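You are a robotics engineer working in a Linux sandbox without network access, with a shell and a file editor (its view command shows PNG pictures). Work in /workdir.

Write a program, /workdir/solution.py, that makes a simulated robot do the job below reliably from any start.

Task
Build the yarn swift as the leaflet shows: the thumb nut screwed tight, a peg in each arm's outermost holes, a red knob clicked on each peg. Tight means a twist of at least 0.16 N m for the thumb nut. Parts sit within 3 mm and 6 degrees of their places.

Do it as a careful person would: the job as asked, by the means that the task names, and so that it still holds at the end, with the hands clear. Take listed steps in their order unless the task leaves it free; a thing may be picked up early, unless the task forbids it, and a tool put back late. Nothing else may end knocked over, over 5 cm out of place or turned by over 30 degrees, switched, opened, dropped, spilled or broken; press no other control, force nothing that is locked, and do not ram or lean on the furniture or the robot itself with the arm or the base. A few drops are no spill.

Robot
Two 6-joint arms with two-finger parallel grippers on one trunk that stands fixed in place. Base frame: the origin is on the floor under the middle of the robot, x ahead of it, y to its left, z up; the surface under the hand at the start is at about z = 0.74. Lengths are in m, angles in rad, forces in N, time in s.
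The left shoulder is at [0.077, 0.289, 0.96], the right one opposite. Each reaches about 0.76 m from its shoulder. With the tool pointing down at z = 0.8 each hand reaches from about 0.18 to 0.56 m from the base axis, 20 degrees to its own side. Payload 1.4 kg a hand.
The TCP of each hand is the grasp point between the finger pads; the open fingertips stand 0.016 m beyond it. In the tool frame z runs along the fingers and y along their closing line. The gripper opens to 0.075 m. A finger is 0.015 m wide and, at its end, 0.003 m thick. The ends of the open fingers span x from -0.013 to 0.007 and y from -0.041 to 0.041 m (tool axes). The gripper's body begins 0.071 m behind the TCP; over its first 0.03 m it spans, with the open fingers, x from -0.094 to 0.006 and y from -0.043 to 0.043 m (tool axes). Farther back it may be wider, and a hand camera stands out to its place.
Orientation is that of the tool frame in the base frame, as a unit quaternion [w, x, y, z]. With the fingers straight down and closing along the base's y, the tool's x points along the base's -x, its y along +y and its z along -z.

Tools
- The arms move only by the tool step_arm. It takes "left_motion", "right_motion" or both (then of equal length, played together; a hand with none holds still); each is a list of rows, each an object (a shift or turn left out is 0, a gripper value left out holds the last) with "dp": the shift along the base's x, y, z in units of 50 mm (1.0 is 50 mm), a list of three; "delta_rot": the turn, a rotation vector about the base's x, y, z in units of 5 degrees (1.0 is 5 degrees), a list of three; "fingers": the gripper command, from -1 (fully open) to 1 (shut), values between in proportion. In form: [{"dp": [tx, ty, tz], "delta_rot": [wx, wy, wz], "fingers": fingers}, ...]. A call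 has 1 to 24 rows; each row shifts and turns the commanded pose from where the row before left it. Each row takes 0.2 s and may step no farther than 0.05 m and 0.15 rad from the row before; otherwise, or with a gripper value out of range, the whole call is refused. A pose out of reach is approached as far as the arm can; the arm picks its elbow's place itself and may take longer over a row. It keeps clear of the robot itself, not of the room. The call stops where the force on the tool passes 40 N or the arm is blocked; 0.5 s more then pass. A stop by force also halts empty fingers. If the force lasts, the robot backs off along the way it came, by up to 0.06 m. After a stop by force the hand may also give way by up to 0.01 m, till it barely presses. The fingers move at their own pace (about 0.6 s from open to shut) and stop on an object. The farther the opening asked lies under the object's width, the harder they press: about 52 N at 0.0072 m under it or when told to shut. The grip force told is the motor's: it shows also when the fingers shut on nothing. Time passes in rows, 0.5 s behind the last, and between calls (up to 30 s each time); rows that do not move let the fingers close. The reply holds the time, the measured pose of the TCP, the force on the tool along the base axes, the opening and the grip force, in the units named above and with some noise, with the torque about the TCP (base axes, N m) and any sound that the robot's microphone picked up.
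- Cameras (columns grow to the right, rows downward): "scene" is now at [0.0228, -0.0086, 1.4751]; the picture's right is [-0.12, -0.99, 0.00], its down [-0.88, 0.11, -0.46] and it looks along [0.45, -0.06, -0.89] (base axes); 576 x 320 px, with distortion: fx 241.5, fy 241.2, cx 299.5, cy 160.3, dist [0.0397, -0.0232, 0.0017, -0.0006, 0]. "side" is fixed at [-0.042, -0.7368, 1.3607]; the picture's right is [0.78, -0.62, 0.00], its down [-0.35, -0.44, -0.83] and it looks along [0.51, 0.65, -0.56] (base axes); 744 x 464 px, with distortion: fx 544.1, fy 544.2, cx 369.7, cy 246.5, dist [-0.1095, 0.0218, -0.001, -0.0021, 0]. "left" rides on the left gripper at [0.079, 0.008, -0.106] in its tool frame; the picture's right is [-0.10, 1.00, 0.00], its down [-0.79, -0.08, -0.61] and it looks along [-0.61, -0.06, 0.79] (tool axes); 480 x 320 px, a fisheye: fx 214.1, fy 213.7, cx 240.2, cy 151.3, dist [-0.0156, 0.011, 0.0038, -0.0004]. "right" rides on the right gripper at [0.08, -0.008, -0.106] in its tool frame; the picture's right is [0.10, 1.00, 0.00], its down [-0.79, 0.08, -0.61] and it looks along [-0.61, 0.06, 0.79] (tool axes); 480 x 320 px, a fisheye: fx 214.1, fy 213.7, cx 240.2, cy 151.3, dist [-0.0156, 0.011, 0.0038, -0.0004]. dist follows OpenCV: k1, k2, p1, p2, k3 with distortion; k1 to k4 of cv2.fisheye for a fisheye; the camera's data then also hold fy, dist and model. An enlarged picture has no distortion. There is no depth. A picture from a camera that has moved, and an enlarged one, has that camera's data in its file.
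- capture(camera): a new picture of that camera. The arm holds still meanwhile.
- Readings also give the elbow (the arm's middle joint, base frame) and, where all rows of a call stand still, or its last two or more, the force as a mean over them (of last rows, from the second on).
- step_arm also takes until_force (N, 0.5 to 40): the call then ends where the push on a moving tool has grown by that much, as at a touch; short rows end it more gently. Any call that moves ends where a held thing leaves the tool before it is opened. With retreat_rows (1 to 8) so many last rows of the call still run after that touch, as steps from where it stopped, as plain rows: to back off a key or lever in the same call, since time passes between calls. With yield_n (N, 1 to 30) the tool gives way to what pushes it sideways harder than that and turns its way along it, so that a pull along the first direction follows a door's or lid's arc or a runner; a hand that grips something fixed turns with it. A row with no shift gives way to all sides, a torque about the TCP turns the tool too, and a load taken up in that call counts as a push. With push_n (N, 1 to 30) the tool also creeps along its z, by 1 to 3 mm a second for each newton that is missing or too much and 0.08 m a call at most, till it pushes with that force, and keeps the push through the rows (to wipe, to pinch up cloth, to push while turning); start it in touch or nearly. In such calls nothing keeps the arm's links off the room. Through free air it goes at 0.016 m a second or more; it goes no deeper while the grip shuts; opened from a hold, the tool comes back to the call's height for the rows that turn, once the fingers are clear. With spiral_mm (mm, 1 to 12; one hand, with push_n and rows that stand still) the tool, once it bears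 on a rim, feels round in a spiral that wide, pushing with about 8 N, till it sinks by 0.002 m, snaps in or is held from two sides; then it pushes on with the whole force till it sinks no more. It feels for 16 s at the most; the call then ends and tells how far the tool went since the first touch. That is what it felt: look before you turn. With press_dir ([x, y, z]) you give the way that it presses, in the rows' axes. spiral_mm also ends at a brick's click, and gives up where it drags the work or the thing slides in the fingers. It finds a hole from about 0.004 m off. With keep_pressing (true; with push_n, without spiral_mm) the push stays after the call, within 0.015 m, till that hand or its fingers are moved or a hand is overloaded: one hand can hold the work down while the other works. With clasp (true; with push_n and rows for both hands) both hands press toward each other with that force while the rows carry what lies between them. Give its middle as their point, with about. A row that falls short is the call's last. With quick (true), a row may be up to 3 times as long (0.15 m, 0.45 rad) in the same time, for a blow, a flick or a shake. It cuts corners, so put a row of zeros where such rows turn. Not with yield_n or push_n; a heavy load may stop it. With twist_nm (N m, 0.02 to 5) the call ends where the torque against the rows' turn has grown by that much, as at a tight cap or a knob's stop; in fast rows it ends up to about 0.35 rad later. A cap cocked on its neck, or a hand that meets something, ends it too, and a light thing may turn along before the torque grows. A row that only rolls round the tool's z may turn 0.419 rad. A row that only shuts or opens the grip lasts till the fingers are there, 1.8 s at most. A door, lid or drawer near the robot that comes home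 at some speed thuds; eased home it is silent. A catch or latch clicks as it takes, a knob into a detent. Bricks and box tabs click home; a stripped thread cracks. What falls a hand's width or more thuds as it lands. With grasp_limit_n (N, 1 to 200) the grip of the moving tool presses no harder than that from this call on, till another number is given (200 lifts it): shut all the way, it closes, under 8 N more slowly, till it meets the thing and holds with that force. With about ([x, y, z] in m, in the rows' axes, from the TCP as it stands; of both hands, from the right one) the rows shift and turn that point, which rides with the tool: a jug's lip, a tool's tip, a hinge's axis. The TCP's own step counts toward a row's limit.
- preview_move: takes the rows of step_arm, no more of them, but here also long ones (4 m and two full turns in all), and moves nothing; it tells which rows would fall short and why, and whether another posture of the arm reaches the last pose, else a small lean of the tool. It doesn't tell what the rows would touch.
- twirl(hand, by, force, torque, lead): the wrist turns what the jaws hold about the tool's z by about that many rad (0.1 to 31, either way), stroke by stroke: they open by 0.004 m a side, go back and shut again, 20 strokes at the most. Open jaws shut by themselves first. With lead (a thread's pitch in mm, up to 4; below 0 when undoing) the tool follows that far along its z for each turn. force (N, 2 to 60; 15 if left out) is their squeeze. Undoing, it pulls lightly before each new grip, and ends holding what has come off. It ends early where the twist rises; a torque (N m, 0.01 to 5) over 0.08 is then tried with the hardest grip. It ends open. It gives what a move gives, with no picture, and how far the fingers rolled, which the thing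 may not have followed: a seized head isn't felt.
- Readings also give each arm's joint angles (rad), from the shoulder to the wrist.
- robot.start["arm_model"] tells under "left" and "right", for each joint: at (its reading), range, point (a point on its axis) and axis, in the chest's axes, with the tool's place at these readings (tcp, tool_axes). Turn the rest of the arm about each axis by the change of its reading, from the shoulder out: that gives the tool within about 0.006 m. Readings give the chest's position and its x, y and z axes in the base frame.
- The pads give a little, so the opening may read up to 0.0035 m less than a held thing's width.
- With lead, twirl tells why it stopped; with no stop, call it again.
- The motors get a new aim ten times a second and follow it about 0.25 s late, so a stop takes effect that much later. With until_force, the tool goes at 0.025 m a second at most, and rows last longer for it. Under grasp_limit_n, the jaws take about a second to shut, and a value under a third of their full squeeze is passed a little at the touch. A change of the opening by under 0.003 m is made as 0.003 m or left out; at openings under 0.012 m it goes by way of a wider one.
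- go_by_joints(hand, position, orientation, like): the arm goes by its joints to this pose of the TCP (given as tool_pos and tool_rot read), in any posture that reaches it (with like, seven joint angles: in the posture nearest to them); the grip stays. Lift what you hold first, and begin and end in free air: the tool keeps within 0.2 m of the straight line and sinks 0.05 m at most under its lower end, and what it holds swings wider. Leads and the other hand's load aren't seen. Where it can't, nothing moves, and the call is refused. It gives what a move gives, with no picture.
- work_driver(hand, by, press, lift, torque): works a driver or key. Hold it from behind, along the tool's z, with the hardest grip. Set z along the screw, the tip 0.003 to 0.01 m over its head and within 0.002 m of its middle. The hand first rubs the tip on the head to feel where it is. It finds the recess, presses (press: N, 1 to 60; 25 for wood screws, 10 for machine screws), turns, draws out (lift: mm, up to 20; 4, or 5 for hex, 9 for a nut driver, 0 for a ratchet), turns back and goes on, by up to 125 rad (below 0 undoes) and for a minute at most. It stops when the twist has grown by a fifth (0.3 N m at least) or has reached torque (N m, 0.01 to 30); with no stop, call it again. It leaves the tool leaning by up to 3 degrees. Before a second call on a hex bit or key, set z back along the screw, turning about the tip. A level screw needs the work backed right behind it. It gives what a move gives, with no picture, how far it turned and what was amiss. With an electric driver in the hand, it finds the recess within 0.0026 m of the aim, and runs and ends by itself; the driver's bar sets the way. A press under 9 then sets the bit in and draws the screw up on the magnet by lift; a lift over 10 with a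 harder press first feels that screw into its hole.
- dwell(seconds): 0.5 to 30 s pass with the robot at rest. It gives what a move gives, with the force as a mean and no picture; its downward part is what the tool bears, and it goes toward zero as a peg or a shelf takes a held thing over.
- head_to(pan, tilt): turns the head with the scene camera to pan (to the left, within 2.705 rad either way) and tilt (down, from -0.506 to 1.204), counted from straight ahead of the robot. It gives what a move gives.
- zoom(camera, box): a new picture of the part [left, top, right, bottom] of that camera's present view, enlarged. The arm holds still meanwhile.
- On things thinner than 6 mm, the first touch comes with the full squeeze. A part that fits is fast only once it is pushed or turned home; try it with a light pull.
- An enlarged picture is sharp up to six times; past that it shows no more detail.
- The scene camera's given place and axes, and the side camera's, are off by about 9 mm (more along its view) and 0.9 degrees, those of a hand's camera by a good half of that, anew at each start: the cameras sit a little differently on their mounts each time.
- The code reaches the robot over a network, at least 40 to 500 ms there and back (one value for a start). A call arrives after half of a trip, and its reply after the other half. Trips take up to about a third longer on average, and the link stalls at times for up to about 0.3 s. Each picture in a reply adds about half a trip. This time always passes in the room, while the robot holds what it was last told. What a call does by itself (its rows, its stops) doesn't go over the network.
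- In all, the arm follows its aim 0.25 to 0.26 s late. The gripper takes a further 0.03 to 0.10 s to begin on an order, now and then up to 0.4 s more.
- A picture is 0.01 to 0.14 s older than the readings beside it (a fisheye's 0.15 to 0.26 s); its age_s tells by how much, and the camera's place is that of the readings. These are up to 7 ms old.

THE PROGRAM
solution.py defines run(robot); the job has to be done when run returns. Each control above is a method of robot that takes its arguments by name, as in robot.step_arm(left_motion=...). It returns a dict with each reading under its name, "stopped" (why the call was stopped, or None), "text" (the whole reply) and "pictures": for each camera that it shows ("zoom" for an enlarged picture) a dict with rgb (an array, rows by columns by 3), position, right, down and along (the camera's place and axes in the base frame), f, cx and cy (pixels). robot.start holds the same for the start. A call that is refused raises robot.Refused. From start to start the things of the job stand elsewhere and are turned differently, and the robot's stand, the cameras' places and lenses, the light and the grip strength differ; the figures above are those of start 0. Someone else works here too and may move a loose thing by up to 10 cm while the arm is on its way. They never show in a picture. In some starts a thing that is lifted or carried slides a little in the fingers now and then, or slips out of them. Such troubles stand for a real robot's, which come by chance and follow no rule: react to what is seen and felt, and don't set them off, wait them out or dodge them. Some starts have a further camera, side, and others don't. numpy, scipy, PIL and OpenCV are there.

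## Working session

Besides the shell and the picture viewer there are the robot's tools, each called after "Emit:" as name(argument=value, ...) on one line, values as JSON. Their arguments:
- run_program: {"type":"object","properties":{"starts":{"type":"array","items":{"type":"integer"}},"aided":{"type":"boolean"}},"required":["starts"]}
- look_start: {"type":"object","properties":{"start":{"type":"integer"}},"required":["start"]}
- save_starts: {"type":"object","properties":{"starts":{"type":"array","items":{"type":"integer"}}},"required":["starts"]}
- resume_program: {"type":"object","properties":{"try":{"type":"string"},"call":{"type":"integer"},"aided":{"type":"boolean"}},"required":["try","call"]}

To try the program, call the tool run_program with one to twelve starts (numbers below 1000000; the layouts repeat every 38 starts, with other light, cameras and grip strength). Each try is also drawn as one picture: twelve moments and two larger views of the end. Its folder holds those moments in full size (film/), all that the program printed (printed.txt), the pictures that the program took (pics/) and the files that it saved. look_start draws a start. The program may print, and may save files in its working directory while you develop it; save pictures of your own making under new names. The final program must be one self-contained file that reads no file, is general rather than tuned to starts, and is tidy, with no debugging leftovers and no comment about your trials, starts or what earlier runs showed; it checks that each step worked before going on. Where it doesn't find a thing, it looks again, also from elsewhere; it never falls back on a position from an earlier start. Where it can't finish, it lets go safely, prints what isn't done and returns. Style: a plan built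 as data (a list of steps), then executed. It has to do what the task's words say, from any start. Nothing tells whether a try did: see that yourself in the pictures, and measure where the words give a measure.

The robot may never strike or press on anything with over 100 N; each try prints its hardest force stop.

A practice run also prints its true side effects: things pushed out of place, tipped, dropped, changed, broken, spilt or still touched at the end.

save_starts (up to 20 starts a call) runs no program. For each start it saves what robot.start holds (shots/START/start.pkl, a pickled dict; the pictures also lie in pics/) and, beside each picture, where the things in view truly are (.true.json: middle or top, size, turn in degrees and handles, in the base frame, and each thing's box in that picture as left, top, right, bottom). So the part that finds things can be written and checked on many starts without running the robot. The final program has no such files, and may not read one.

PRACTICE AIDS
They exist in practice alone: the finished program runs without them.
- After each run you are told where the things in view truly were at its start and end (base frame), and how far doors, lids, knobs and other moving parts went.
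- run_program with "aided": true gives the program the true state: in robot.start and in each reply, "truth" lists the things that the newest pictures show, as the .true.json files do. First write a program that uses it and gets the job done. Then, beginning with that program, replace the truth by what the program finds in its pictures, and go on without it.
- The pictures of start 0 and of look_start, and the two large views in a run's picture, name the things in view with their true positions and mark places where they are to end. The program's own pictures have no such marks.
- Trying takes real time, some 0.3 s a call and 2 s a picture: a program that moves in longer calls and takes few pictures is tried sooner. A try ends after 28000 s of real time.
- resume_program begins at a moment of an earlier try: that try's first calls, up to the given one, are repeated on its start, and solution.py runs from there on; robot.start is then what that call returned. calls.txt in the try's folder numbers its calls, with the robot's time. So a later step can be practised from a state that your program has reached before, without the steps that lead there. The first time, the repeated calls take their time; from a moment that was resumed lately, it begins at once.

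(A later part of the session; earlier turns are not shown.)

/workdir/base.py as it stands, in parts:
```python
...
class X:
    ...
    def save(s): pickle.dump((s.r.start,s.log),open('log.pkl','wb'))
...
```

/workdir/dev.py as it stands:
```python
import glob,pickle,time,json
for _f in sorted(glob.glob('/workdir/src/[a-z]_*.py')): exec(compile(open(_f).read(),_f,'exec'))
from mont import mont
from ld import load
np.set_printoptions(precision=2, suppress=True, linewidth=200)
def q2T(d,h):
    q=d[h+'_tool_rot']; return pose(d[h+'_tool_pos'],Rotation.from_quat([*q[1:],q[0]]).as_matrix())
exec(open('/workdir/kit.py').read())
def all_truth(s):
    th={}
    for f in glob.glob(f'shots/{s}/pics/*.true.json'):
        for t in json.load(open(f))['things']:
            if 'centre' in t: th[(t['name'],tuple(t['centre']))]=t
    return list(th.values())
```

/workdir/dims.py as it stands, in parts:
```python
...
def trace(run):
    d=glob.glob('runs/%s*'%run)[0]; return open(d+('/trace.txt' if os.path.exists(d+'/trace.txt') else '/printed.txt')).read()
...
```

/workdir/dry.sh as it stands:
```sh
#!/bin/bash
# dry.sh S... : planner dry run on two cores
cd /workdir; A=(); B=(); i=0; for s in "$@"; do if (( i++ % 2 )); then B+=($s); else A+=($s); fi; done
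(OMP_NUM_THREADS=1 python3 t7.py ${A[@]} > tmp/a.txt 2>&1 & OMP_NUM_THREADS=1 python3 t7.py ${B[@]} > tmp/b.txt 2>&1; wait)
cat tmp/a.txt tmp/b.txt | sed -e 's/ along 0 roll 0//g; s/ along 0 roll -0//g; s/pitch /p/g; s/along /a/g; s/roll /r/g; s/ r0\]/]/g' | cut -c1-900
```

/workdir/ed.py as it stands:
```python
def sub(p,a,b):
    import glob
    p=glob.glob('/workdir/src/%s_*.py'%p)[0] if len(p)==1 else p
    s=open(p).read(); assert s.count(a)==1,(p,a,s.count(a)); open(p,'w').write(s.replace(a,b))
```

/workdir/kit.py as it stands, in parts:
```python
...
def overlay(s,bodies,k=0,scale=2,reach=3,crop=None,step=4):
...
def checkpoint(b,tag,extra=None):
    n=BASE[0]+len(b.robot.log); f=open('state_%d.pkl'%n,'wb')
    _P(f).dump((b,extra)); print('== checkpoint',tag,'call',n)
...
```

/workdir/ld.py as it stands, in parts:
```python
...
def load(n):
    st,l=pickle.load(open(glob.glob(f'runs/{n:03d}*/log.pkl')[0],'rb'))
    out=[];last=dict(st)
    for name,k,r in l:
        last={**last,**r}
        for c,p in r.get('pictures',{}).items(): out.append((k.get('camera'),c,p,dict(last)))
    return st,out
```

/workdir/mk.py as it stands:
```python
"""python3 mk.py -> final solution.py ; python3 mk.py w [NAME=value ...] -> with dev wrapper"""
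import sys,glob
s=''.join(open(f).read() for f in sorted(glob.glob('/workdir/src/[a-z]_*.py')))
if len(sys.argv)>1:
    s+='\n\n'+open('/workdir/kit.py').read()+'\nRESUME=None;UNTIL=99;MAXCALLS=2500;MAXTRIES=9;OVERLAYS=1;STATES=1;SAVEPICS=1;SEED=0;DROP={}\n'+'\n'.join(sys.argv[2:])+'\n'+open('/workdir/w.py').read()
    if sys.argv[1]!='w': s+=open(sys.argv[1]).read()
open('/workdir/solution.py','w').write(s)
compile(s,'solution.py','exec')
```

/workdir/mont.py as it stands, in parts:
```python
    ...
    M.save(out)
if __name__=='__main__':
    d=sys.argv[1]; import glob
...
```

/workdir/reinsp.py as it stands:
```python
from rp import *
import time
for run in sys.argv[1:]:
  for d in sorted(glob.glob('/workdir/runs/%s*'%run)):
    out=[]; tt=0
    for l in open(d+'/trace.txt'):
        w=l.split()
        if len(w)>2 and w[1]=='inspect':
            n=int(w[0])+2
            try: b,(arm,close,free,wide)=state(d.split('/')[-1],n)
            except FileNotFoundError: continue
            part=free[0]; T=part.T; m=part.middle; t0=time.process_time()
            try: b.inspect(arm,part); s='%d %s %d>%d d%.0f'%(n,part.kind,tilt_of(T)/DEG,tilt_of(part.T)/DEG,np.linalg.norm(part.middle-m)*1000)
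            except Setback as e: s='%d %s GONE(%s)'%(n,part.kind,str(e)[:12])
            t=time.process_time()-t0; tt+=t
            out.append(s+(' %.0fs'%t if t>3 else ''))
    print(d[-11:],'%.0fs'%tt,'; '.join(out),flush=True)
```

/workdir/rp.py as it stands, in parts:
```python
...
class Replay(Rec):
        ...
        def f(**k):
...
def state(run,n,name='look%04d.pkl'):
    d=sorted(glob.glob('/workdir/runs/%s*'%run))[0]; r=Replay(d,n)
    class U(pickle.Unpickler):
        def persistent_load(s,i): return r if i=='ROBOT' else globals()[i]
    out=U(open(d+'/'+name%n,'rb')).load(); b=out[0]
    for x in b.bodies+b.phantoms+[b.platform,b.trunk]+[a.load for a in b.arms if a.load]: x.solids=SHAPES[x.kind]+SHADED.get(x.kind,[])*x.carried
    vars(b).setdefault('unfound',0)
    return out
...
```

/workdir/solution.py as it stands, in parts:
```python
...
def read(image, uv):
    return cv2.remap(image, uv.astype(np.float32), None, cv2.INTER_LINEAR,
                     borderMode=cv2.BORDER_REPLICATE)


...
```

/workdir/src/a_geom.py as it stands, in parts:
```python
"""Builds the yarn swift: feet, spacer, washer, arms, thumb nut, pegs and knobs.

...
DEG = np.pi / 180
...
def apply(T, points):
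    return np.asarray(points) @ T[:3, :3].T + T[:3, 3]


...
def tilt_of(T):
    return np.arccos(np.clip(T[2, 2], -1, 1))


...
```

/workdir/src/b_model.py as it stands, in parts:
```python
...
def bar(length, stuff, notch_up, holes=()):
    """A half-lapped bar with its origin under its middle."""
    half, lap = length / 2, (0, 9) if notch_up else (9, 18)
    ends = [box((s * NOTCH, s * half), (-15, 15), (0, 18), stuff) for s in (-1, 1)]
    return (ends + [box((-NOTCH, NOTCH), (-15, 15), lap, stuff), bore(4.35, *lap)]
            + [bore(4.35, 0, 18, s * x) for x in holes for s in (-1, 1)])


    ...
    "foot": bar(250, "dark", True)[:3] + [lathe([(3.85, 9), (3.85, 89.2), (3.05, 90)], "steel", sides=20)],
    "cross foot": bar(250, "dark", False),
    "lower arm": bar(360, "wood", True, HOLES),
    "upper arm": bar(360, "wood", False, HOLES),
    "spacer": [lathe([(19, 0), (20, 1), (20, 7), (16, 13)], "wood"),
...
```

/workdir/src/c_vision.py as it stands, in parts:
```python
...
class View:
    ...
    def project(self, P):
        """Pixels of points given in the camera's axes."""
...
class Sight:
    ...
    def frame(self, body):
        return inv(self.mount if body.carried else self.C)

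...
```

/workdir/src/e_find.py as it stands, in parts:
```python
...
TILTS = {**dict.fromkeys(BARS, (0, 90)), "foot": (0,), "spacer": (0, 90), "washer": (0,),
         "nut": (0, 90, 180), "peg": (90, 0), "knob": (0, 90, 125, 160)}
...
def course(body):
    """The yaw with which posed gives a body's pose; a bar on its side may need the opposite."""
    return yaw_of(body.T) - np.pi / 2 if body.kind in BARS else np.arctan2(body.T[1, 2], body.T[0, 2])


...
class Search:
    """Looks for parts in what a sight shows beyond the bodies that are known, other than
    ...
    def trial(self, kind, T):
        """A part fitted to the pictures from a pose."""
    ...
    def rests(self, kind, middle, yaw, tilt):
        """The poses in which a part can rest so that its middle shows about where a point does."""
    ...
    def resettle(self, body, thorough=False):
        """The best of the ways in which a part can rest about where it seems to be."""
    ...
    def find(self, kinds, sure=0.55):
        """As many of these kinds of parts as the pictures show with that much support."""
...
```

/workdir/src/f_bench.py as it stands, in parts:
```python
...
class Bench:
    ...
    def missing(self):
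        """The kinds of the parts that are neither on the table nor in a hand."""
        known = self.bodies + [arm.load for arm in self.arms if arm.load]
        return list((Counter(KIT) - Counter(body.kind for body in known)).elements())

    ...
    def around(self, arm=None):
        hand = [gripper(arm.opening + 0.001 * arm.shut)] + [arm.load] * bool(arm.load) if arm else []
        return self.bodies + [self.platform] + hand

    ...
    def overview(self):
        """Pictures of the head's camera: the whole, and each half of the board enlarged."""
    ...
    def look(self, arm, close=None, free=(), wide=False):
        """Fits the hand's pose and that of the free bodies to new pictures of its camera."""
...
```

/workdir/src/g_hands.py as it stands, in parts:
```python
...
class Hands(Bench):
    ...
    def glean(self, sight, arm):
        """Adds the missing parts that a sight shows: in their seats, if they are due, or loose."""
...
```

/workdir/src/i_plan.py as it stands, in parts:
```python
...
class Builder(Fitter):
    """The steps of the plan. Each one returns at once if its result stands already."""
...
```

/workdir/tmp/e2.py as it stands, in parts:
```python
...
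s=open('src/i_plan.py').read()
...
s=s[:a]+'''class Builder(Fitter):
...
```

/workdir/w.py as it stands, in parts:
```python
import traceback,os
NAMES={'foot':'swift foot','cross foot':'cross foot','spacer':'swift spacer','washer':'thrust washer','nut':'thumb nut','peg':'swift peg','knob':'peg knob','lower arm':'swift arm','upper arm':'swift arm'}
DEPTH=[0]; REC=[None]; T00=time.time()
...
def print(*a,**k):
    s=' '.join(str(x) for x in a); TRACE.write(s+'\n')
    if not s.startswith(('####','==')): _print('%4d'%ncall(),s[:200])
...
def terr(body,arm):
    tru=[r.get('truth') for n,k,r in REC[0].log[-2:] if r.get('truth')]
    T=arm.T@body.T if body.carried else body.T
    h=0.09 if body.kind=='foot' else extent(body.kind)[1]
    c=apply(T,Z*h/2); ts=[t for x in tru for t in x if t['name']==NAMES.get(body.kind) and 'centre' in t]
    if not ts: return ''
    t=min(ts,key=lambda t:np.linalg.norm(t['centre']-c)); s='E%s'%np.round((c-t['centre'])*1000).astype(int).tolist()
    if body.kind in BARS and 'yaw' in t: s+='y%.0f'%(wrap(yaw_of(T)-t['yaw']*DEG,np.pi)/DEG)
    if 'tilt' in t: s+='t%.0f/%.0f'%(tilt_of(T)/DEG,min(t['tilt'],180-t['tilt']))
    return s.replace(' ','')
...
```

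```bash
cd /workdir && python3 - <<'E'
from ed import sub
sub('b','np.min(depths, 0) * rays','np.min(depths, 0, initial=np.inf) * rays')
E
cat > resurv.py <<'E'
from rp import *
import time
NAMES={'foot':'swift foot','cross foot':'cross foot','spacer':'swift spacer','washer':'thrust washer','nut':'thumb nut','peg':'swift peg','knob':'peg knob','lower arm':'swift arm','upper arm':'swift arm'}
def terr(body,truth):
    c=body.middle; ts=[t for t in truth if t['name']==NAMES.get(body.kind) and 'centre' in t]
    if not ts: return ''
    t=min(ts,key=lambda t:np.linalg.norm(t['centre']-c)); s='E%s'%np.round((c-t['centre'])*1000).astype(int).tolist()
    if 'tilt' in t: s+='t%.0f/%.0f'%(tilt_of(body.T)/DEG,t['tilt'])
    return s.replace(' ','')
if __name__=='__main__':
 for run in sys.argv[1:]:
  for d in sorted(glob.glob('/workdir/runs/%s*'%run)):
    L=[l.split() for l in open(d+'/trace.txt')]; states=sorted(int(f.split('_')[-1][:-4]) for f in glob.glob(d+'/state_*.pkl'))
    for k,w in enumerate(L):
        if len(w)>1 and w[1]=='survey' and int(w[0])>2:
            n=int([x for x in L[k:] if len(x)>1 and x[1]=='find'][0][0]); s=max(x for x in states if x<=int(w[0]))
            if int(w[0])-s>3: print(d[-11:],n,'skip',s); continue
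            b,_=state(d.split('/')[-1],s,'state_%d.pkl'); b.robot=Replay(d,n); tr=b.robot.truth; b.phantoms=[]
            t0=time.process_time(); miss=b.missing(); k0=len(b.bodies); sight,_=b.glean(b.overview(),None)
            print(d[-11:],n,miss,'%.0fs'%(time.process_time()-t0),*['| %s %s %.2f %s%s'%(x.kind,np.round(x.middle*1000),x.support,terr(x,tr),' BUILT'*bool(x.base)) for x in b.bodies[k0:]],flush=True)
E
(timeout 570 python3 reinsp.py 045_start50 > tmp/r44.txt 2>&1 &) ; timeout 570 python3 resurv.py 045 > tmp/r45.txt 2>&1; cat tmp/r44.txt tmp/r45.txt
```

```text
045_start50 93s 17 knob 0>0 d1; 37 cross foot 0>0 d0; 75 spacer 0>0 d1; 109 washer 0>0 d1; 136 lower arm 0>0 d2; 184 upper arm 0>0 d1; 204 upper arm 0>0 d0; 249 nut 0>0 d1; 270 nut 0>0 d0; 309 nut 0>0 d9; 312 nut 0>0 d1; 457 peg 0>0 d0; 474 peg 0>0 d0; 505 peg 0>0 d0; 522 peg 0>0 d0; 566 peg 0>0 d0; 625 peg 89>90 d2; 654 knob 0>150 d5; 744 knob 0>0 d2; 780 knob 0>0 d1; 828 knob 0>0 d0; 882 knob 0>0 d5; 1010 knob GONE(the knob is ) 6s; 1042 peg 90>90 d2; 1073 peg GONE(the peg is n) 5s; 1089 peg GONE(the peg is n) 8s; 1105 peg GONE(the peg is n) 12s; 1137 peg GONE(the peg is n) 10s; 1161 peg 89>90 d532 10s; 1200 peg 90>89 d114 9s; 1204 peg 90>89 d271 10s
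045_start39 51 ['cross foot'] 11s | cross foot [392.  46. 764.] 0.97 E[-8,-2,0]t90/90
045_start42 70 ['cross foot'] 9s | cross foot [391. -47. 772.] 0.81 E[6,3,0]t7/173
045_start42 204 ['lower arm'] 12s | lower arm [478.  42. 758.] 0.89 E[5,3,0]t0/0
045_start42 511 ['peg', 'peg'] 10s | peg [ 412. -207.  794.] 1.00 E[6,3,1]t0/0 | peg [ 584. -309.  749.] 0.76 E[8,3,-1]t95/95
045_start42 532 ['peg', 'peg'] 10s | peg [ 412. -207.  794.] 1.00 E[6,3,1]t0/0 | peg [ 584. -309.  749.] 0.78 E[8,3,-1]t95/95
045_start42 548 ['peg', 'peg'] 11s | peg [ 412. -207.  794.] 1.00 E[6,3,1]t0/0 | peg [ 584. -309.  749.] 0.74 E[8,3,-1]t95/95
045_start42 572 ['peg', 'peg'] 9s | peg [ 412. -207.  794.] 0.97 E[6,3,1]t0/0 | peg [ 583. -308.  750.] 0.76 E[7,4,0]t95/95
045_start45 158 ['washer', 'knob'] 5s | knob [ 313. -207.  759.] 1.00 E[23,11,0]t0/0
045_start45 258 ['lower arm'] 9s | lower arm [374.  51. 776.] 0.91 E[20,12,0]t0/180
045_start50 201 ['upper arm', 'knob'] 19s | upper arm [ 552. -151.  758.] 0.83 E[-14,-4,0]t0/180 | knob [ 415. -191.  759.] 0.88 E[-12,-6,-1]t0/151
045_start50 267 ['nut'] 4s | nut [330. 207. 759.] 0.96 E[-10,-2,1]t0/0
045_start50 563 ['peg', 'peg'] 6s | peg [ 476. -211.  796.] 1.00 E[-15,-4,0]t0/0 | peg [493. -97. 756.] 0.95 E[-12,-4,0]t90/90
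045_start50 865 ['knob'] 4s | knob [340. -89. 759.] 0.93 E[-13,-3,-2]t0/90
045_start50 1019 ['peg', 'peg', 'knob', 'knob'] 21s | peg [ 375. -311.  755.] 0.96 E[-16,-3,-1]t90/90 | peg [528. 145. 834.] 0.75 E[-12,-5,0]t90/86 | knob [497. 121. 837.] 1.00 E[-6,-1,-1]t1/86
045_start50 1082 ['peg', 'knob', 'knob'] 11s | peg [525. 165. 834.] 0.74 E[-5,1,0]t90/86 | knob [491. 129. 837.] 0.96 E[-6,-2,-1]t1/86 | knob [ 421. -499.  752.] 0.60 E[-130,-465,-149]t94/0
045_start50 1098 ['peg', 'knob'] 10s | peg [525. 165. 834.] 0.74 E[-5,1,0]t90/86 | knob [491. 130. 837.] 0.96 E[-6,-1,-1]t1/86
045_start50 1114 ['peg', 'knob'] 10s | peg [525. 165. 834.] 0.77 E[-5,1,0]t90/86 | knob [491. 130. 837.] 0.96 E[-6,-1,-1]t1/86
045_start50 1146 ['peg', 'knob'] 10s | peg [525. 165. 834.] 0.74 E[-5,1,0]t90/86 | knob [ 421. -501.  752.] 0.75 E[-130,-467,-149]t89/0
045_start50 1170 ['peg', 'knob'] 10s | peg [512. 154. 834.] 0.78 E[-18,-10,0]t90/86 | knob [ 423. -499.  752.] 0.80 E[-128,-465,-149]t90/0
```

```bash
cd /workdir && cat > t54.py <<'E'
from rp import *
b,(arm,close,free,wide)=state(sys.argv[1],int(sys.argv[2])); part=free[0]
print([ (np.round(np.array(t['centre'])*1000),t['tilt'],t['yaw']) for t in b.robot.truth if t['name']=='peg knob' and 'tilt' in t][-4:])
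sight=b.look(arm,part.middle,[part],wide=True)
search=Search(sight,[x for x in b.around(arm) if x is not part],astray=True)
best=search.resettle(search.trial(part.kind,part.T)); print('first',best.support,best.seen,best.total,best.mean,best.merit,tilt_of(best.T)/DEG,best.middle*1000)
res=[search.trial(part.kind,T) for tilt in TILTS['knob'] for more in (np.arange(0,360,30)*DEG if tilt else [0]) for T in search.rests('knob',best.middle,more,tilt)]
res.sort(key=lambda x:-x.merit)
for x in res[:5]: print('%.2f/%d tot %.0f mean %.2f merit %.0f tilt %.0f course %.0f'%(x.support,x.seen,x.total,x.mean,x.merit,tilt_of(x.T)/DEG,course(x)/DEG),x.middle*1000)
ims=[]
for x in (best,[r for r in res if r.toppled][0]):
    im=overlay(sight,search.bodies+[x],1,3,step=2); u,v=(sight.views[1].project(apply(sight.frame(x),x.middle))*3).astype(int); ims.append(im[max(v-200,0):v+200,max(u-200,0):u+200])
Image.fromarray(np.hstack(ims)).save('tmp/m.png')
E
python3 t54.py 045_start50 882
```

```text
[(array([353., -86., 761.]), 90, -76.0), (array([546., -40., 901.]), 0, -131.0), (array([326., 192., 901.]), 0, 121.0), (array([554., 183., 902.]), 0, -93.0)]
first 0.6097560975609756 82 143.1334620037852 0.2883776648182588 130.2165398229558 4.597711793052988e-06 [340.12 -83.65 759.  ]
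0.98/84 tot 143 mean 0.30 merit 137 tilt 90 course 12 [339.81 -86.47 761.04]
0.63/82 tot 143 mean 0.29 merit 134 tilt 0 course -157 [340.15 -83.72 759.  ]
0.88/89 tot 143 mean 0.30 merit 126 tilt 90 course 13 [339.78 -86.36 761.03]
0.76/83 tot 143 mean 0.30 merit 113 tilt 60 course -25 [340.32 -86.32 760.9 ]
0.75/84 tot 137 mean 0.30 merit 108 tilt 111 course -95 [338.05 -88.71 760.82]
```

```bash
cd /workdir && python3 - <<'E'
from ed import sub
sub('e','(0.75 if body.toppled else 1)','(1 if not body.toppled else 0.85 if self.astray else 0.75)')
E
cat > first.py <<'E'
from resurv import *
for run in sys.argv[1:]:
  for d in sorted(glob.glob('/workdir/runs/%s*'%run)):
    r=Replay(d,6); r.start=pickle.load(open('shots/0/start.pkl','rb')); b=Builder(r); tr=r.truth; t0=time.process_time()
    b.glean(b.overview(),None)
    print(d[-11:],b.missing(),'%.0fs'%(time.process_time()-t0),*['| %s t%.0f %.2f %s'%(x.kind[:6],tilt_of(x.T)/DEG,x.support,terr(x,tr).split(']')[-1]) for x in b.bodies[1:] if x.askew or x.support<.7],flush=True)
E
(timeout 570 python3 reinsp.py 044 045_start50 | sed -E 's/[0-9]+ [a-z ]+ 0>0 d[0-3];//g' > tmp/r44.txt 2>&1 &) ; timeout 570 python3 first.py 044 045 > tmp/r45.txt 2>&1;  cat tmp/r45.txt; sleep 120; cat tmp/r44.txt
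```

```text
044_start10 [] 17s
044_start14 [] 19s | upper  t0 0.68  | knob t34 1.00  | spacer t17 1.00 
044_start16 [] 17s | knob t34 1.00 
044_start19 ['knob'] 22s | cross  t0 0.62  | upper  t0 0.60 
045_start39 [] 18s | knob t32 1.00 t32/30 | spacer t15 1.00 t15/15
045_start42 [] 18s | upper  t0 0.67 t0/180
045_start45 [] 18s
045_start50 [] 17s
044_start10 22s              714 knob 0>0 d99 9s;   828 knob 0>0 d0
044_start14 33s    72 spacer 17>16 d2;     184 upper arm 0>0 d0 14s;         612 knob 32>28 d1;  636 knob 0>0 d0
044_start16 27s       177 upper arm 0>0 d1 14s;         603 knob 34>26 d3; 606 knob 27>28 d1;  633 knob 0>0 d1
044_start19 26s  53 foot 0>0 d1 4s;                679 knob 0>28 d4; 682 knob 27>26 d1;  707 knob 0>0 d1
045_start50 87s          309 nut 0>0 d9;       625 peg 89>90 d2; 654 knob 0>150 d5 3s;    882 knob 0>90 d3 4s; 1010 knob GONE(the knob is ) 6s; 1042 peg 90>90 d2; 1073 peg GONE(the peg is n) 5s; 1089 peg GONE(the peg is n) 9s; 1105 peg GONE(the peg is n) 10s; 1137 peg GONE(the peg is n) 9s; 1161 peg 89>90 d532 7s; 1200 peg 90>89 d114 7s; 1204 peg 90>89 d271 8s
```

```bash
cd /workdir && python3 - <<'E'
from ed import sub
sub('f','key=lambda bar: bar.support * min(bar.seen, 150))','key=lambda bar: (bar.support - 0.08 * bar.toppled) * min(bar.seen, 150))')
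sub('g','''        for (phantoms, sure), (sight, arm) in itertools.product(((self.phantoms, 0.3), ((), 0.5)), sights):
            self.bodies += Search(sight, self.around(arm), phantoms, bool(self.unfound is not None)).find(self.missing(), sure)
''','''        for (phantoms, sure), (sight, arm) in itertools.product(((self.phantoms, 0.3), ((), 0.5)), sights):
            search = Search(sight, self.around(arm), phantoms, astray=self.unfound is not None)
            self.bodies += search.find(self.missing(), sure)
''')
E
cat src/d_arm.py; ./dry.sh 0 1 2 3 4 5 6 7 8 9 10 11 12 13 14 15 16 17 18 19 | grep -E "FAIL|Error|line" 
```

```text
# --------------------------------------------------------------------------- the arms

FRICTION = np.array([7, 26, 18, 22, 18, 18]) * 1e-3      # how far a moving joint trails its aim
LAG = np.array([-FRICTION, FRICTION])                    # the same, going either way
SCATTER = np.array([1.5, 4, 4, 3, 3, 4]) * 1e-3          # how much a joint's stop scatters
STIFFNESS = np.array([80, 80, 80, 10, 10, 10])           # N m for each rad that a joint trails
OPEN = 0.075


class Setback(Exception):
    """A step did not go as it should."""


class Chain:
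    """The six joints of one arm."""

    def __init__(self, model, chest):
        used = [k for k, (low, high) in enumerate(model["range"]) if high > low]
        self.home = np.array(model["at"])[used]
        self.low, self.high = np.array(model["range"])[used].T
        self.points = apply(chest, np.array(model["point"])[used])
        self.axes = unit(np.array(model["axis"])[used] @ chest[:3, :3].T)
        self.tool = chest @ pose(model["tcp"], squared(np.array(model["tool_axes"]).T))
        upper, fore = unit(np.diff(self.points[1:4], axis=0))
        self.low[1:3] = -0.2, self.home[2] - np.arccos(upper @ fore) + 0.1

    def links(self, q):
        """Tool poses, and each joint's axis and place, for rows of joint angles."""
        q = np.atleast_2d(q)
        T = np.tile(np.eye(4), (len(q), 1, 1))
        axes, points = np.zeros((2, len(q), 6, 3))
        for k, (axis, point) in enumerate(zip(self.axes, self.points)):
            axes[:, k], points[:, k] = T[:, :3, :3] @ axis, T[:, :3, :3] @ point + T[:, :3, 3]
            step = np.tile(np.eye(4), (len(q), 1, 1))
            step[:, :3, :3] = Rotation.from_rotvec((q[:, k:k + 1] - self.home[k]) * axis).as_matrix()
            step[:, :3, 3] = point - step[:, :3, :3] @ point
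            T = T @ step
        return T @ self.tool, axes, points

    def forward(self, q):
        """Tool poses and Jacobians for rows of joint angles."""
        T, axes, points = self.links(q)
        J = np.concatenate([np.cross(axes, T[:, None, :3, 3] - points), axes], 2)
        return T, J.transpose(0, 2, 1)

    def solve(self, goals, seed=None, offset=0.0):
        """Readings for tool poses, and how far each stays from its limits (-1: no reach)."""
        goals = np.reshape(goals, (-1, 4, 4))
        q = np.tile(self.home if seed is None else seed, (len(goals), 1))
        if seed is None:
            q[:, 0] += (self.bearing(goals[:, :3, 3]) - self.bearing(self.points[3])) * self.axes[0, 2]
            q[:, 5] = 0
        for _ in range(25):
            T, J = self.forward(q + offset)
            error = pose_errors(goals, T)
            if np.abs(error).max() < 2e-5:
                break
            Jt = J.transpose(0, 2, 1)
            step = (Jt @ np.linalg.solve(J @ Jt + 2e-5 * np.eye(6), error[..., None]))[..., 0]
            q = np.clip(q + step / np.maximum(1, np.abs(step).max(1, keepdims=True) / 0.5),
                        self.low, self.high)
        margin = np.minimum(q - self.low, self.high - q).min(1)
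        return q, np.where(np.abs(error).max(1) < 1e-3, margin, -1.0)

    def bearing(self, points):
        away = np.asarray(points)[..., :2] - self.points[0, :2]
        return np.arctan2(away[..., 1], away[..., 0])

    def distance(self, point):
        return np.linalg.norm((point - self.points[0])[..., :2], axis=-1)


class Arm:
    """One arm: its readings, what they are off by, and moves that allow for friction.

    Joint angles are always those that are read; poses are always true ones.
    """

    def __init__(self, robot, hand):
        start = robot.start
        chest = pose(start["chest position"], squared(np.array(start["chest axes"]).T))
        self.robot, self.hand, self.chain = robot, hand, Chain(start["arm_model"][hand], chest)
        self.q, self.lag, self.load, self.held = self.chain.home, LAG, None, 0.0
        self.side, self.error, self.heard, self.shut = np.sign(self.chain.points[0, 1]), np.zeros(12), "", False
        self.goal, self.shunned = None, []                # where it went last, and where things went wrong
        self.doubt = np.diag(np.r_[0.02, 0.02, 0.03, [0.05] * 3, 0.012, 0.012, 0.004, [0.01] * 3] ** 2)
        self.note(start)
        self.aim, self.adrift, self.looked, self.calibrated = self.q.copy(), False, None, False
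        self.lens = View(start["pictures"][hand])
        self.mount = inv(self.reading) @ self.lens.T

    def note(self, reply):
        w, *xyz = reply[self.hand + "_tool_rot"]
        self.reading = pose(reply[self.hand + "_tool_pos"], Rotation.from_quat([*xyz, w]).as_matrix())
        self.q = self.chain.solve(self.reading, self.q)[0][0]
        self.opening, self.twist = reply[self.hand + "_opening"], reply[self.hand + "_torque"][2]
        self.heard += str(reply.get("heard") or "")
        return reply

    def forward(self, q):
        T, J = self.chain.forward(q + self.error[:6])
        return nudged(T, self.error[6:]), J

    def solve(self, goals, seed=None):
        return self.chain.solve(nudged(np.reshape(goals, (-1, 4, 4)), -self.error[6:]), seed,
                                self.error[:6])

    @property
    def T(self):
        return self.forward(self.q)[0][0]

    def since_look(self):
        """How far the joints have gone since the hand was last seen, at most 1; 4 before that."""
        return 4.0 if self.looked is None else min(1.0, np.abs(self.q - self.looked).max())

    def correct(self, T):
        """Shares what the tool is seen to be off by between the joints and a local remainder."""
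        moved = min(1.0, self.since_look())
        self.doubt[6:, 6:] += spread(0.5 + 2 * moved, 0.1 + 0.4 * moved)
        poses, J = self.forward(self.q)
        H = np.c_[J[0], np.eye(6)]
        gain = self.doubt @ H.T @ np.linalg.inv(H @ self.doubt @ H.T)
        self.doubt -= gain @ H @ self.doubt
        for _ in range(2):
            self.error += gain @ pose_errors(T[None], self.T[None])[0]
        self.looked = self.q.copy()

    def rows(self, aims, grip=None):
        """Rows that take the commanded pose through these joint angles."""
        poses = self.chain.forward(np.vstack([self.aim, aims]))[0]
        rows = []
        for step in pose_errors(poses[1:], poses[:-1]):
            count = int(max(np.linalg.norm(step[:3]) / 0.049, np.linalg.norm(step[3:]) / 0.148)) + 1
            row = {"dp": (step[:3] / count / 0.05).tolist(),
                   "delta_rot": (step[3:] / count / (5 * DEG)).tolist()}
            if grip is not None:
                row["fingers"] = float(np.clip(1 - 2 * grip / OPEN, -1, 1))
            rows += [row] * count
        return rows

    def send(self, aims, grip=None, **options):
        aims = np.clip(aims, self.chain.low - 0.02, self.chain.high - 0.004)
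        rows = self.rows(aims, grip)
        self.aim, self.shut = aims[-1].copy(), self.shut if grip is None else grip == 0
        for first in range(0, len(rows), 24):
            reply = self.note(self.robot.step_arm(
                **{self.hand + "_motion": rows[first:first + 24]}, **options))
            if reply["stopped"] or any(key.startswith(self.hand + " hand out") for key in reply):
                self.aim, self.adrift = self.q.copy(), True
                break
        if self.load is not None and self.opening < self.held - 0.006:
            kind, self.load = self.load.kind, None
            raise Setback(f"the {kind} has left the fingers")
        return reply

    def allowance(self, way):
        """How far ahead to aim joints that go down (-1), stand (0) or go up (1)."""
        return np.choose(way + 1, [self.lag[0], self.lag.mean(0), self.lag[1]])

    def follow(self, path, grip=None, free=True, push=0.0, **options):
        """Goes through joint angles, each joint aimed ahead by what its friction takes,
        and by what makes the tool press down with the force push.

        After a move in free air, what is left over goes into the next moves' allowance.
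        """
        first, last, way, aims = self.q, self.q.copy(), np.zeros(6, int), []
        for q in path:
            moves = np.abs(q - last) > 1e-3
            way[moves], last[moves] = np.sign(q - last)[moves], q[moves]
            aims.append(last + self.allowance(way))
        aims = list(aims - np.reshape(push, (-1, 1)) * self.forward(np.array(path))[1][:, 2] / STIFFNESS)
        adrift, self.adrift = self.adrift, False
        reply = self.send(aims + aims[-1:] * 2, grip, **options)
        if free and not self.adrift:
            if adrift:
                self.aim += self.q - last
            else:
                stuck = np.abs(self.q - first) < 0.3 * np.abs(last - first)
                left = np.clip(last - self.q, -0.03, 0.03) + stuck * way * SCATTER
                share = 0.5 * np.abs(way) + 0.2 * np.array([-way, way])
                self.lag = np.clip(self.lag + share * left, LAG - 0.06, LAG + 0.06)
        self.adrift |= adrift and not free
        return reply

    def press(self, force):
        """Pushes from where the tool stands; what gives way takes about 1 N a mm off the force."""
        give = force @ self.forward(self.q)[1][0][:3] / STIFFNESS
        aim = self.q + give + self.allowance((np.sign(give) * (np.abs(give) > 0.004)).astype(int))
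        return self.send([self.aim + (aim - self.aim) * t for t in (1 / 3, 2 / 3, 1, 1)])

    def relax(self):
        return self.follow([self.q], free=False)

    def rungs(self, q, count):
        """Joint angles that lift the tool from q in steps of 2 cm; it leans where a joint ends."""
        found, weights = [q], np.array([1, 1, 1, 0.15, 0.15, 0.15])[:, None]
        for _ in range(count):
            A = np.vstack([weights * self.forward(q)[1][0], 0.01 * np.eye(6)])
            room = np.minimum(self.chain.low + 0.07 - q, -1e-6), np.maximum(self.chain.high - 0.07 - q, 1e-6)
            q = q + lsq_linear(A, np.r_[0.02 * Z, np.zeros(9)], room).x
            found.append(q)
        return found

    def line(self, *goals, pace=0.03):
        """Joint angles along straight lines through tool poses."""
        poses = [self.T]
        for goal in goals:
            T, error = poses[-1], pose_errors(goal[None], poses[-1][None])[0]
            count = int(max(np.linalg.norm(error[:3]), 0.3 * np.linalg.norm(error[3:])) / pace) + 1
            poses += [nudged(T, error * t / count) for t in range(1, count + 1)]
        q, margin = self.solve(poses[1:], self.q)
        if margin.min() < 0:
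            raise Setback(f"the {self.hand} hand does not reach that far")
        return q

    def sweep(self, *corners, pace=0.04):
        """Joint angles, a row's length apart, along straight lines through the corners;
        the last steps are shorter, lest the arm swing past the end."""
        path = [self.q]
        for corner in corners:
            q = path[-1]
            poses = self.chain.forward(q + np.linspace(0, 1, 9)[:, None] * (corner - q))[0]
            steps = pose_errors(poses[1:], poses[:-1])
            count = int(8 * max(np.linalg.norm(steps[:, :3], axis=1).max(),
                                0.29 * np.linalg.norm(steps[:, 3:], axis=1).max()) / pace) + 1
            path += [q + (corner - q) * t / count for t in range(1, count + 1)]
        return np.array(path[1:-1] + [path[-2] + (path[-1] - path[-2]) * t for t in (0.55, 0.85, 1)])

    def move(self, *goals, pace=0.03, **options):
        return self.follow(self.line(*goals, pace=pace), **options)

    def grip(self, opening, **options):
        return self.send([self.aim], opening, **options)

    def trim(self, goal, point, slack, rounds=6):
        """Nudges those joints that best bring a point of the tool to its place at the goal.

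        slack holds, as rows, shifts and turns of about the size that may be left over.
        Gives what is left over in those units.
        """
        weight, at, lag = np.linalg.inv(slack).T, pose(point), self.lag
        for attempt in range(rounds + 1):
            T, J = (a[0] for a in self.forward(self.q))
            J[:3] += np.cross(J[3:].T, T[:3, :3] @ point).T
            A, error = weight @ J, weight @ pose_errors((goal @ at)[None], (T @ at)[None])[0]
            if np.abs(error).max() < 1 or attempt == rounds:
                break
            choices = []
            for chosen in map(np.array, itertools.product((False, True), repeat=6)):
                if chosen.any():
                    step = np.zeros(6)
                    step[chosen] = np.linalg.lstsq(A[:, chosen], error, rcond=None)[0]
                    scatter = ((A * SCATTER)[:, chosen] ** 2).sum() * (0.3 if attempt < rounds - 3 else 1)
                    choices.append((((error - A @ step) ** 2).sum() + 0.3 * np.abs(step / 0.05).sum()
                                    + scatter, step))
            cost, step = min(choices, key=lambda choice: choice[0])
            if cost > error @ error:
                break
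            self.follow([self.q + step])
        if np.abs(error).max() > 2:                       # held up by something else than friction
            self.lag = lag
        return np.abs(error).max()
```

```bash
cd /workdir && head -c 600 tmp/a.txt; echo; grep -n "DROP=" runs/045_start39/solution.py | cut -c1-300; python3 mk.py w MAXTRIES=5 MAXCALLS=1300 "DROP={'peg':.2,'knob':.2,'nut':.3,'spacer':.4,'washer':.2,'cross foot':.2,'lower arm':.25,'upper arm':.3}" SEED=2 && python3 -c "import ast;ast.parse(open('solution.py').read())" && echo built
```

```text
0 [ 0.48 -0.08  0.75] []
   foot[c13.5 r pitch 8 along 37 roll 5] -> [-42.  -0.] 75 cross foot[c5.7 l pitch 16 along -48 roll 5] yaw 120 spacer[c2.6 l pitch 4 along 0 roll 0] -> [ 54. 160.] -14 spacer[c3.6 l pitch 28 along 0 roll 0] washer[c1.4 l pitch 28 along 0 roll 0] lower arm[c15.7 l pitch 25 along -24 roll 13] yaw 135 upper arm[c6.9 r pitch 16 along 27 roll -14] yaw -135 nut[c2.4 r pitch 20 along 0 roll 0] stroke r 225 pitch 0 TURN -15 peg[c2.3 r pitch 12 along 0 roll 0] peg[c2.5 r pitch 12 along 0 roll 0] peg[c3.1 r pitch 28 along 0 roll 0] peg[c4.4 r pitch 36 along 0 roll 0] knob[c2.2 
2338:RESUME=None;UNTIL=99;MAXCALLS=2500;MAXTRIES=9;OVERLAYS=1;STATES=1;SAVEPICS=1;SEED=0;DROP={}
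2341:DROP={'cross foot':.6,'lower arm':.6,'upper arm':.6,'spacer':.5,'washer':.5,'nut':.5,'peg':.4,'knob':.4}
built
```

Emit:
run_program(starts=[38,44,53,49], aided=true)

```text
start 38: the program ran to its end; ended at 931 s after 471 calls; force stops 0; side effects: sw nut on the floor; picture: runs/046_start38/film.png
truly, at the start (base frame, m): cross foot middle [0.555, 0.195, 0.758], turned -88.0 degrees; swift spacer middle [0.317, 0.04, 0.762], turned -148.0 degrees; thrust washer middle [0.475, 0.11, 0.76], turned -90.0 degrees; swift arm middle [0.625, 0.135, 0.758], turned -90.0 degrees; swift arm middle [0.625, -0.295, 0.758], turned -90.0 degrees; swift peg middle [0.54, -0.312, 0.796], turned -90.0 degrees; swift peg middle [0.54, -0.357, 0.796], turned -90.0 degrees; swift peg middle [0.54, -0.402, 0.796], turned -90.0 degrees; swift peg middle [0.54, -0.447, 0.796], turned -90.0 degrees; thumb nut middle [0.405, 0.087, 0.758], turned 165.0 degrees; peg knob middle [0.517, -0.501, 0.754], turned -147.0 degrees; peg knob middle [0.467, -0.226, 0.759], turned 30.0 degrees; peg knob middle [0.344, -0.433, 0.759], turned -116.0 degrees; peg knob middle [0.317, -0.215, 0.75], turned 20.0 degrees
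truly, at the end (base frame, m): cross foot middle [0.434, -0.083, 0.758], turned -58.0 degrees; swift spacer middle [0.434, -0.083, 0.784], turned -95.0 degrees; thrust washer middle [0.434, -0.083, 0.804], turned -134.0 degrees; swift arm middle [0.434, -0.083, 0.816], turned -29.0 degrees; swift arm middle [0.434, -0.083, 0.816], turned 61.0 degrees; swift peg middle [0.54, -0.312, 0.796], turned -90.0 degrees; swift peg middle [0.54, -0.357, 0.796], turned -90.0 degrees; swift peg middle [0.54, -0.402, 0.796], turned -90.0 degrees; swift peg middle [0.54, -0.447, 0.796], turned -90.0 degrees; thumb nut middle [0.042, -0.33, 0.009], turned 37.0 degrees; peg knob middle [0.517, -0.501, 0.754], turned -147.0 degrees; peg knob middle [0.467, -0.226, 0.759], turned 30.0 degrees; peg knob middle [0.344, -0.433, 0.759], turned -116.0 degrees; peg knob middle [0.317, -0.215, 0.75], turned 20.0 degrees; swift foot middle [0.434, -0.083, 0.794], turned 32.0 degrees
truly, parts that move: second right window handle turns from 0 (shut) to 90 (open) degrees: 0 at the start, 0 to 0 on the way, 0 at the end
  78 DROP spacer at [363, 152, 776]
  80 put the spacer on the bolt: still held
 257 put the thumb nut on the bolt: the nut cannot be lined up from here
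 261 DROP nut at [281, -357, 978]
 263 find the parts: the nut has left the fingers
 339 put the thumb nut on the bolt: the nut is not where it was
 384 put the thumb nut on the bolt: the nut is not where it was
 424 put the thumb nut on the bolt: no hand can take the nut
 468 put the thumb nut on the bolt: the nut is not where it was
 471 Not done: put the thumb nut on the bolt; screw the thumb nut tight; push peg 1 into an outermost hole; push peg 2 into an outermost hole; push peg 3 into an outermost hole; push peg 4 into an outermos
 471 total calls 471 real 1163s cpu 287 {'head_to': 1, 'step_arm': 699, 'capture': 72, 'zoom': 85}

start 44: the program ran to its end; ended at 386 s after 225 calls; force stops 0; side effects: none; picture: runs/046_start44/film.png
truly, at the start (base frame, m): cross foot middle [0.505, 0.295, 0.758], turned -88.0 degrees; swift spacer middle [0.273, 0.149, 0.763], turned -121.0 degrees; thrust washer middle [0.425, 0.21, 0.76], turned -90.0 degrees; swift arm middle [0.575, 0.235, 0.758], turned -90.0 degrees; swift arm middle [0.575, -0.195, 0.758], turned -90.0 degrees; swift peg middle [0.49, -0.213, 0.796], turned -90.0 degrees; swift peg middle [0.49, -0.258, 0.796], turned -90.0 degrees; swift peg middle [0.49, -0.303, 0.796], turned -90.0 degrees; swift peg middle [0.49, -0.348, 0.796], turned -90.0 degrees; thumb nut middle [0.263, 0.308, 0.754], turned 91.0 degrees; peg knob middle [0.288, -0.37, 0.759], turned 97.0 degrees; peg knob middle [0.428, -0.203, 0.759], turned -29.0 degrees; peg knob middle [0.358, -0.345, 0.759], turned 177.0 degrees; peg knob middle [0.296, -0.031, 0.759], turned -19.0 degrees; swift foot middle [0.435, 0.02, 0.794], turned -45.0 degrees; swift project board middle [0.445, 0.02, 0.753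], turned -90.0 degrees
truly, at the end (base frame, m): cross foot middle [0.401, 0.052, 0.758], turned 16.0 degrees; swift spacer middle [0.401, 0.052, 0.784], turned -123.0 degrees; thrust washer middle [0.401, 0.052, 0.804], turned -150.0 degrees; swift arm middle [0.401, 0.053, 0.816], turned 135.0 degrees; swift arm middle [0.392, 0.051, 0.831], turned -131.0 degrees; swift peg middle [0.49, -0.212, 0.796], turned -90.0 degrees; swift peg middle [0.49, -0.258, 0.796], turned -90.0 degrees; swift peg middle [0.49, -0.303, 0.796], turned -90.0 degrees; swift peg middle [0.49, -0.348, 0.796], turned -90.0 degrees; thumb nut middle [0.263, 0.308, 0.754], turned 91.0 degrees; peg knob middle [0.288, -0.37, 0.759], turned 97.0 degrees; peg knob middle [0.428, -0.203, 0.759], turned -29.0 degrees; peg knob middle [0.358, -0.345, 0.759], turned 177.0 degrees; peg knob middle [0.296, -0.031, 0.759], turned -19.0 degrees; red jumper middle [0.483, -0.649, 0.767], its own corners (two of the hem, then the upper outer ends) [[0.492, -0.556, 0.745], [0.535, -0.761, 0.742], [0.472, -0.67, 0.741], [0.46, -0.657, 0.741]], the middle of its top edge [0.555, -0.674, 0.742], 15% lying open; swift foot middle [0.401, 0.052, 0.794], turned -75.0 degrees
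  77 DROP spacer at [336, 203, 779]
  79 put the spacer on the bolt: the spacer has left the fingers
 213 DROP upper arm at [403, 43, 925]
 215 lap the other arm over it: the upper arm has left the fingers
solution.py:2426: RuntimeWarning: invalid value encountered in arcsin
  return '<c%.1f %s %s pitch %d along %d roll %d tilt %d>'%(x.cost,x.arm.hand,brief(x.part),round(np.degrees(np.arctan2(z[0],-z[2]))),apply(G,PADS)[0]*1000,np.degrees(np.arcsin(G[2,1])),tilt_of(x.part.T)/DEG)
Traceback (most recent call last):
  File "solution.py", line 2570, in run
    try: _run(r)
         ~~~~^^^
  File "solution.py", line 2327, in run
    action(builder, *arguments)
    ~~~~~~^^^^^^^^^^^^^^^^^^^^^
  File "solution.py", line 2565, in step
    n=ncall(); action(b,*a)
               ~~~~~~^^^^^^
  File "solution.py", line 2198, in build
    self.carry_on(holder) if holder else self.fetch(kind)
                                         ~~~~~~~~~~^^^^^^
  File "solution.py", line 2165, in fetch
    self.relocate(parts[0])
    ~~~~~~~~~~~~~^^^^^^^^^^
  File "solution.py", line 2434, in g
    try: out=f(s,*a,**k)
             ~^^^^^^^^^^
  File "solution.py", line 1840, in relocate
    if self.take(plan):
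       ~~~~~~~~~^^^^^^
  File "solution.py", line 2433, in g
    say(name,*[brief(x) for x in a]); DEPTH[0]+=1
               ~~~~~^^^
  File "solution.py", line 2426, in brief
    return '<c%.1f %s %s pitch %d along %d roll %d tilt %d>'%(x.cost,x.arm.hand,brief(x.part),round(np.degrees(np.arctan2(z[0],-z[2]))),apply(G,PADS)[0]*1000,np.degrees(np.arcsin(G[2,1])),tilt_of(x.part.T)/DEG)
           ~~~~~~~~~~~~~~~~~~~~~~~~~~~~~~~~~~~~~~~~~~~~~~~~~^~~~~~~~~~~~~~~~~~~~~~~~~~~~~~~~~~~~~~~~~~~~~~~~~~~~~~~~~~~~~~~~~~~~~~~~~~~~~~~~~~~~~~~~~~~~~~~~~~~~~~~~~~~~~~~~~~~~~~~~~~~~~~~~~~~~~~~~~~~~~~~~~~~~~~
ValueError: cannot convert float NaN to integer
 225 total calls 225 real 529s cpu 82 {'head_to': 1, 'step_arm': 326, 'capture': 39, 'zoom': 61}

start 53: the program ran to its end; ended at 1470 s after 796 calls; force stops 0; side effects: none; picture: runs/046_start53/film.png
truly, at the start (base frame, m): cross foot middle [0.455, 0.295, 0.758], turned -88.0 degrees; swift spacer middle [0.236, 0.201, 0.766], turned 20.0 degrees; thrust washer middle [0.375, 0.21, 0.76], turned -90.0 degrees; swift arm middle [0.525, 0.235, 0.758], turned -90.0 degrees; swift arm middle [0.525, -0.195, 0.758], turned -90.0 degrees; swift peg middle [0.44, -0.212, 0.796], turned -90.0 degrees; swift peg middle [0.44, -0.257, 0.796], turned -90.0 degrees; swift peg middle [0.44, -0.302, 0.796], turned -90.0 degrees; swift peg middle [0.44, -0.347, 0.796], turned -90.0 degrees; thumb nut middle [0.254, 0.266, 0.758], turned 10.0 degrees; peg knob middle [0.479, -0.308, 0.759], turned -159.0 degrees; peg knob middle [0.442, -0.151, 0.759], turned 90.0 degrees; peg knob middle [0.243, 0.061, 0.759], turned 115.0 degrees; peg knob middle [0.327, -0.133, 0.759], turned -34.0 degrees; red jumper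 middle [0.433, -0.649, 0.767], its own corners (two of the hem, then the upper outer ends) [[0.442, -0.556, 0.745], [0.486, -0.761, 0.742], [0.423, -0.67, 0.741], [0.411, -0.657, 0.741]], the middle of its top edge [0.505, -0.673, 0.742], 15% lying open; swift foot middle [0.385, 0.02, 0.794], turned -45.0 degrees
truly, at the end (base frame, m): cross foot middle [0.354, 0.079, 0.758], turned -149.0 degrees; swift spacer middle [0.354, 0.08, 0.784], turned -18.0 degrees; thrust washer middle [0.354, 0.08, 0.804], turned -153.0 degrees; swift arm middle [0.354, 0.08, 0.816], turned -58.0 degrees; swift arm middle [0.354, 0.08, 0.816], turned -149.0 degrees; swift peg middle [0.44, -0.055, 0.854], turned -73.0 degrees; swift peg middle [0.268, 0.215, 0.854], turned -130.0 degrees; swift peg middle [0.216, -0.003, 0.853], turned -29.0 degrees; swift peg middle [0.491, 0.162, 0.855], turned 148.0 degrees; thumb nut middle [0.354, 0.079, 0.836], turned 1.0 degrees; peg knob middle [0.44, -0.055, 0.901], turned 61.0 degrees; peg knob middle [0.49, 0.162, 0.902], turned -51.0 degrees; peg knob middle [0.268, 0.215, 0.901], turned 8.0 degrees; peg knob middle [0.216, -0.003, 0.9], turned -32.0 degrees; swift foot middle [0.354, 0.079, 0.794], turned -60.0 degrees; red jumper middle [0.433, -0.649, 0.767], its own corners (two of the hem, then the upper outer ends) [[0.442, -0.556, 0.745], [0.486, -0.761, 0.742], [0.423, -0.67, 0.741], [0.411, -0.657, 0.741]], the middle of its top edge [0.505, -0.673, 0.742], 15% lying open
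  59 DROP cross foot at [450, 200, 863]
  61 lap the cross foot over the foot: the cross foot has left the fingers
 120 DROP spacer at [322, 241, 783]
 122 put the spacer on the bolt: the spacer has left the fingers
 694 DROP knob at [272, -44, 914]
 696 click knob 3 onto a peg: the knob has left the fingers
 796 The yarn swift is built.
 796 total calls 796 real 2237s cpu 140 {'head_to': 1, 'step_arm': 1796, 'capture': 116, 'zoom': 169}

start 49: the program ran to its end; ended at 1271 s after 797 calls; force stops 0; side effects: none; picture: runs/046_start49/film.png
truly, at the start (base frame, m): cross foot middle [0.455, 0.195, 0.758], turned -88.0 degrees; swift spacer middle [0.226, 0.05, 0.764], turned -77.0 degrees; thrust washer middle [0.375, 0.11, 0.76], turned -90.0 degrees; swift arm middle [0.525, 0.135, 0.758], turned -90.0 degrees; swift arm middle [0.525, -0.295, 0.758], turned -90.0 degrees; swift peg middle [0.44, -0.313, 0.796], turned -90.0 degrees; swift peg middle [0.44, -0.358, 0.796], turned -90.0 degrees; swift peg middle [0.44, -0.403, 0.796], turned -90.0 degrees; swift peg middle [0.44, -0.448, 0.796], turned -90.0 degrees; thumb nut middle [0.24, 0.208, 0.758], turned 61.0 degrees; peg knob middle [0.429, -0.225, 0.759], turned -97.0 degrees; peg knob middle [0.483, -0.349, 0.759], turned -81.0 degrees; peg knob middle [0.225, -0.122, 0.755], turned -120.0 degrees; peg knob middle [0.387, -0.277, 0.759], turned 156.0 degrees; swift foot middle [0.385, -0.08, 0.794], turned -45.0 degrees; swift project board middle [0.395, -0.08, 0.753], turned -90.0 degrees
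truly, at the end (base frame, m): cross foot middle [0.382, -0.075, 0.758], turned 45.0 degrees; swift spacer middle [0.382, -0.075, 0.784], turned -170.0 degrees; thrust washer middle [0.383, -0.076, 0.804], turned -78.0 degrees; swift arm middle [0.382, -0.076, 0.816], turned -48.0 degrees; swift arm middle [0.382, -0.076, 0.816], turned 43.0 degrees; swift peg middle [0.489, -0.195, 0.854], turned -80.0 degrees; swift peg middle [0.275, 0.044, 0.854], turned -67.0 degrees; swift peg middle [0.265, -0.185, 0.853], turned 160.0 degrees; swift peg middle [0.499, 0.034, 0.855], turned 9.0 degrees; thumb nut middle [0.382, -0.075, 0.836], turned 9.0 degrees; peg knob middle [0.265, -0.186, 0.9], turned 13.0 degrees; peg knob middle [0.499, 0.033, 0.902], turned -161.0 degrees; peg knob middle [0.489, -0.195, 0.901], turned -48.0 degrees; peg knob middle [0.275, 0.044, 0.901], turned 92.0 degrees; swift foot middle [0.382, -0.075, 0.794], turned -46.0 degrees; swift project board middle [0.395, -0.08, 0.753], turned -90.0 degrees
  66 lap the cross foot over the foot: the cross foot cannot be lined up from here
 114 DROP spacer at [359, 206, 794]
 116 put the spacer on the bolt: the spacer has left the fingers
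 446 DROP peg at [438, -333, 867]
 448 push peg 1 into an outermost hole: the peg has left the fingers
 559 push peg 4 into an outermost hole: no hand can take the peg
 797 The yarn swift is built.
 797 total calls 797 real 1992s cpu 193 {'head_to': 1, 'step_arm': 1577, 'capture': 88, 'zoom': 119}
```

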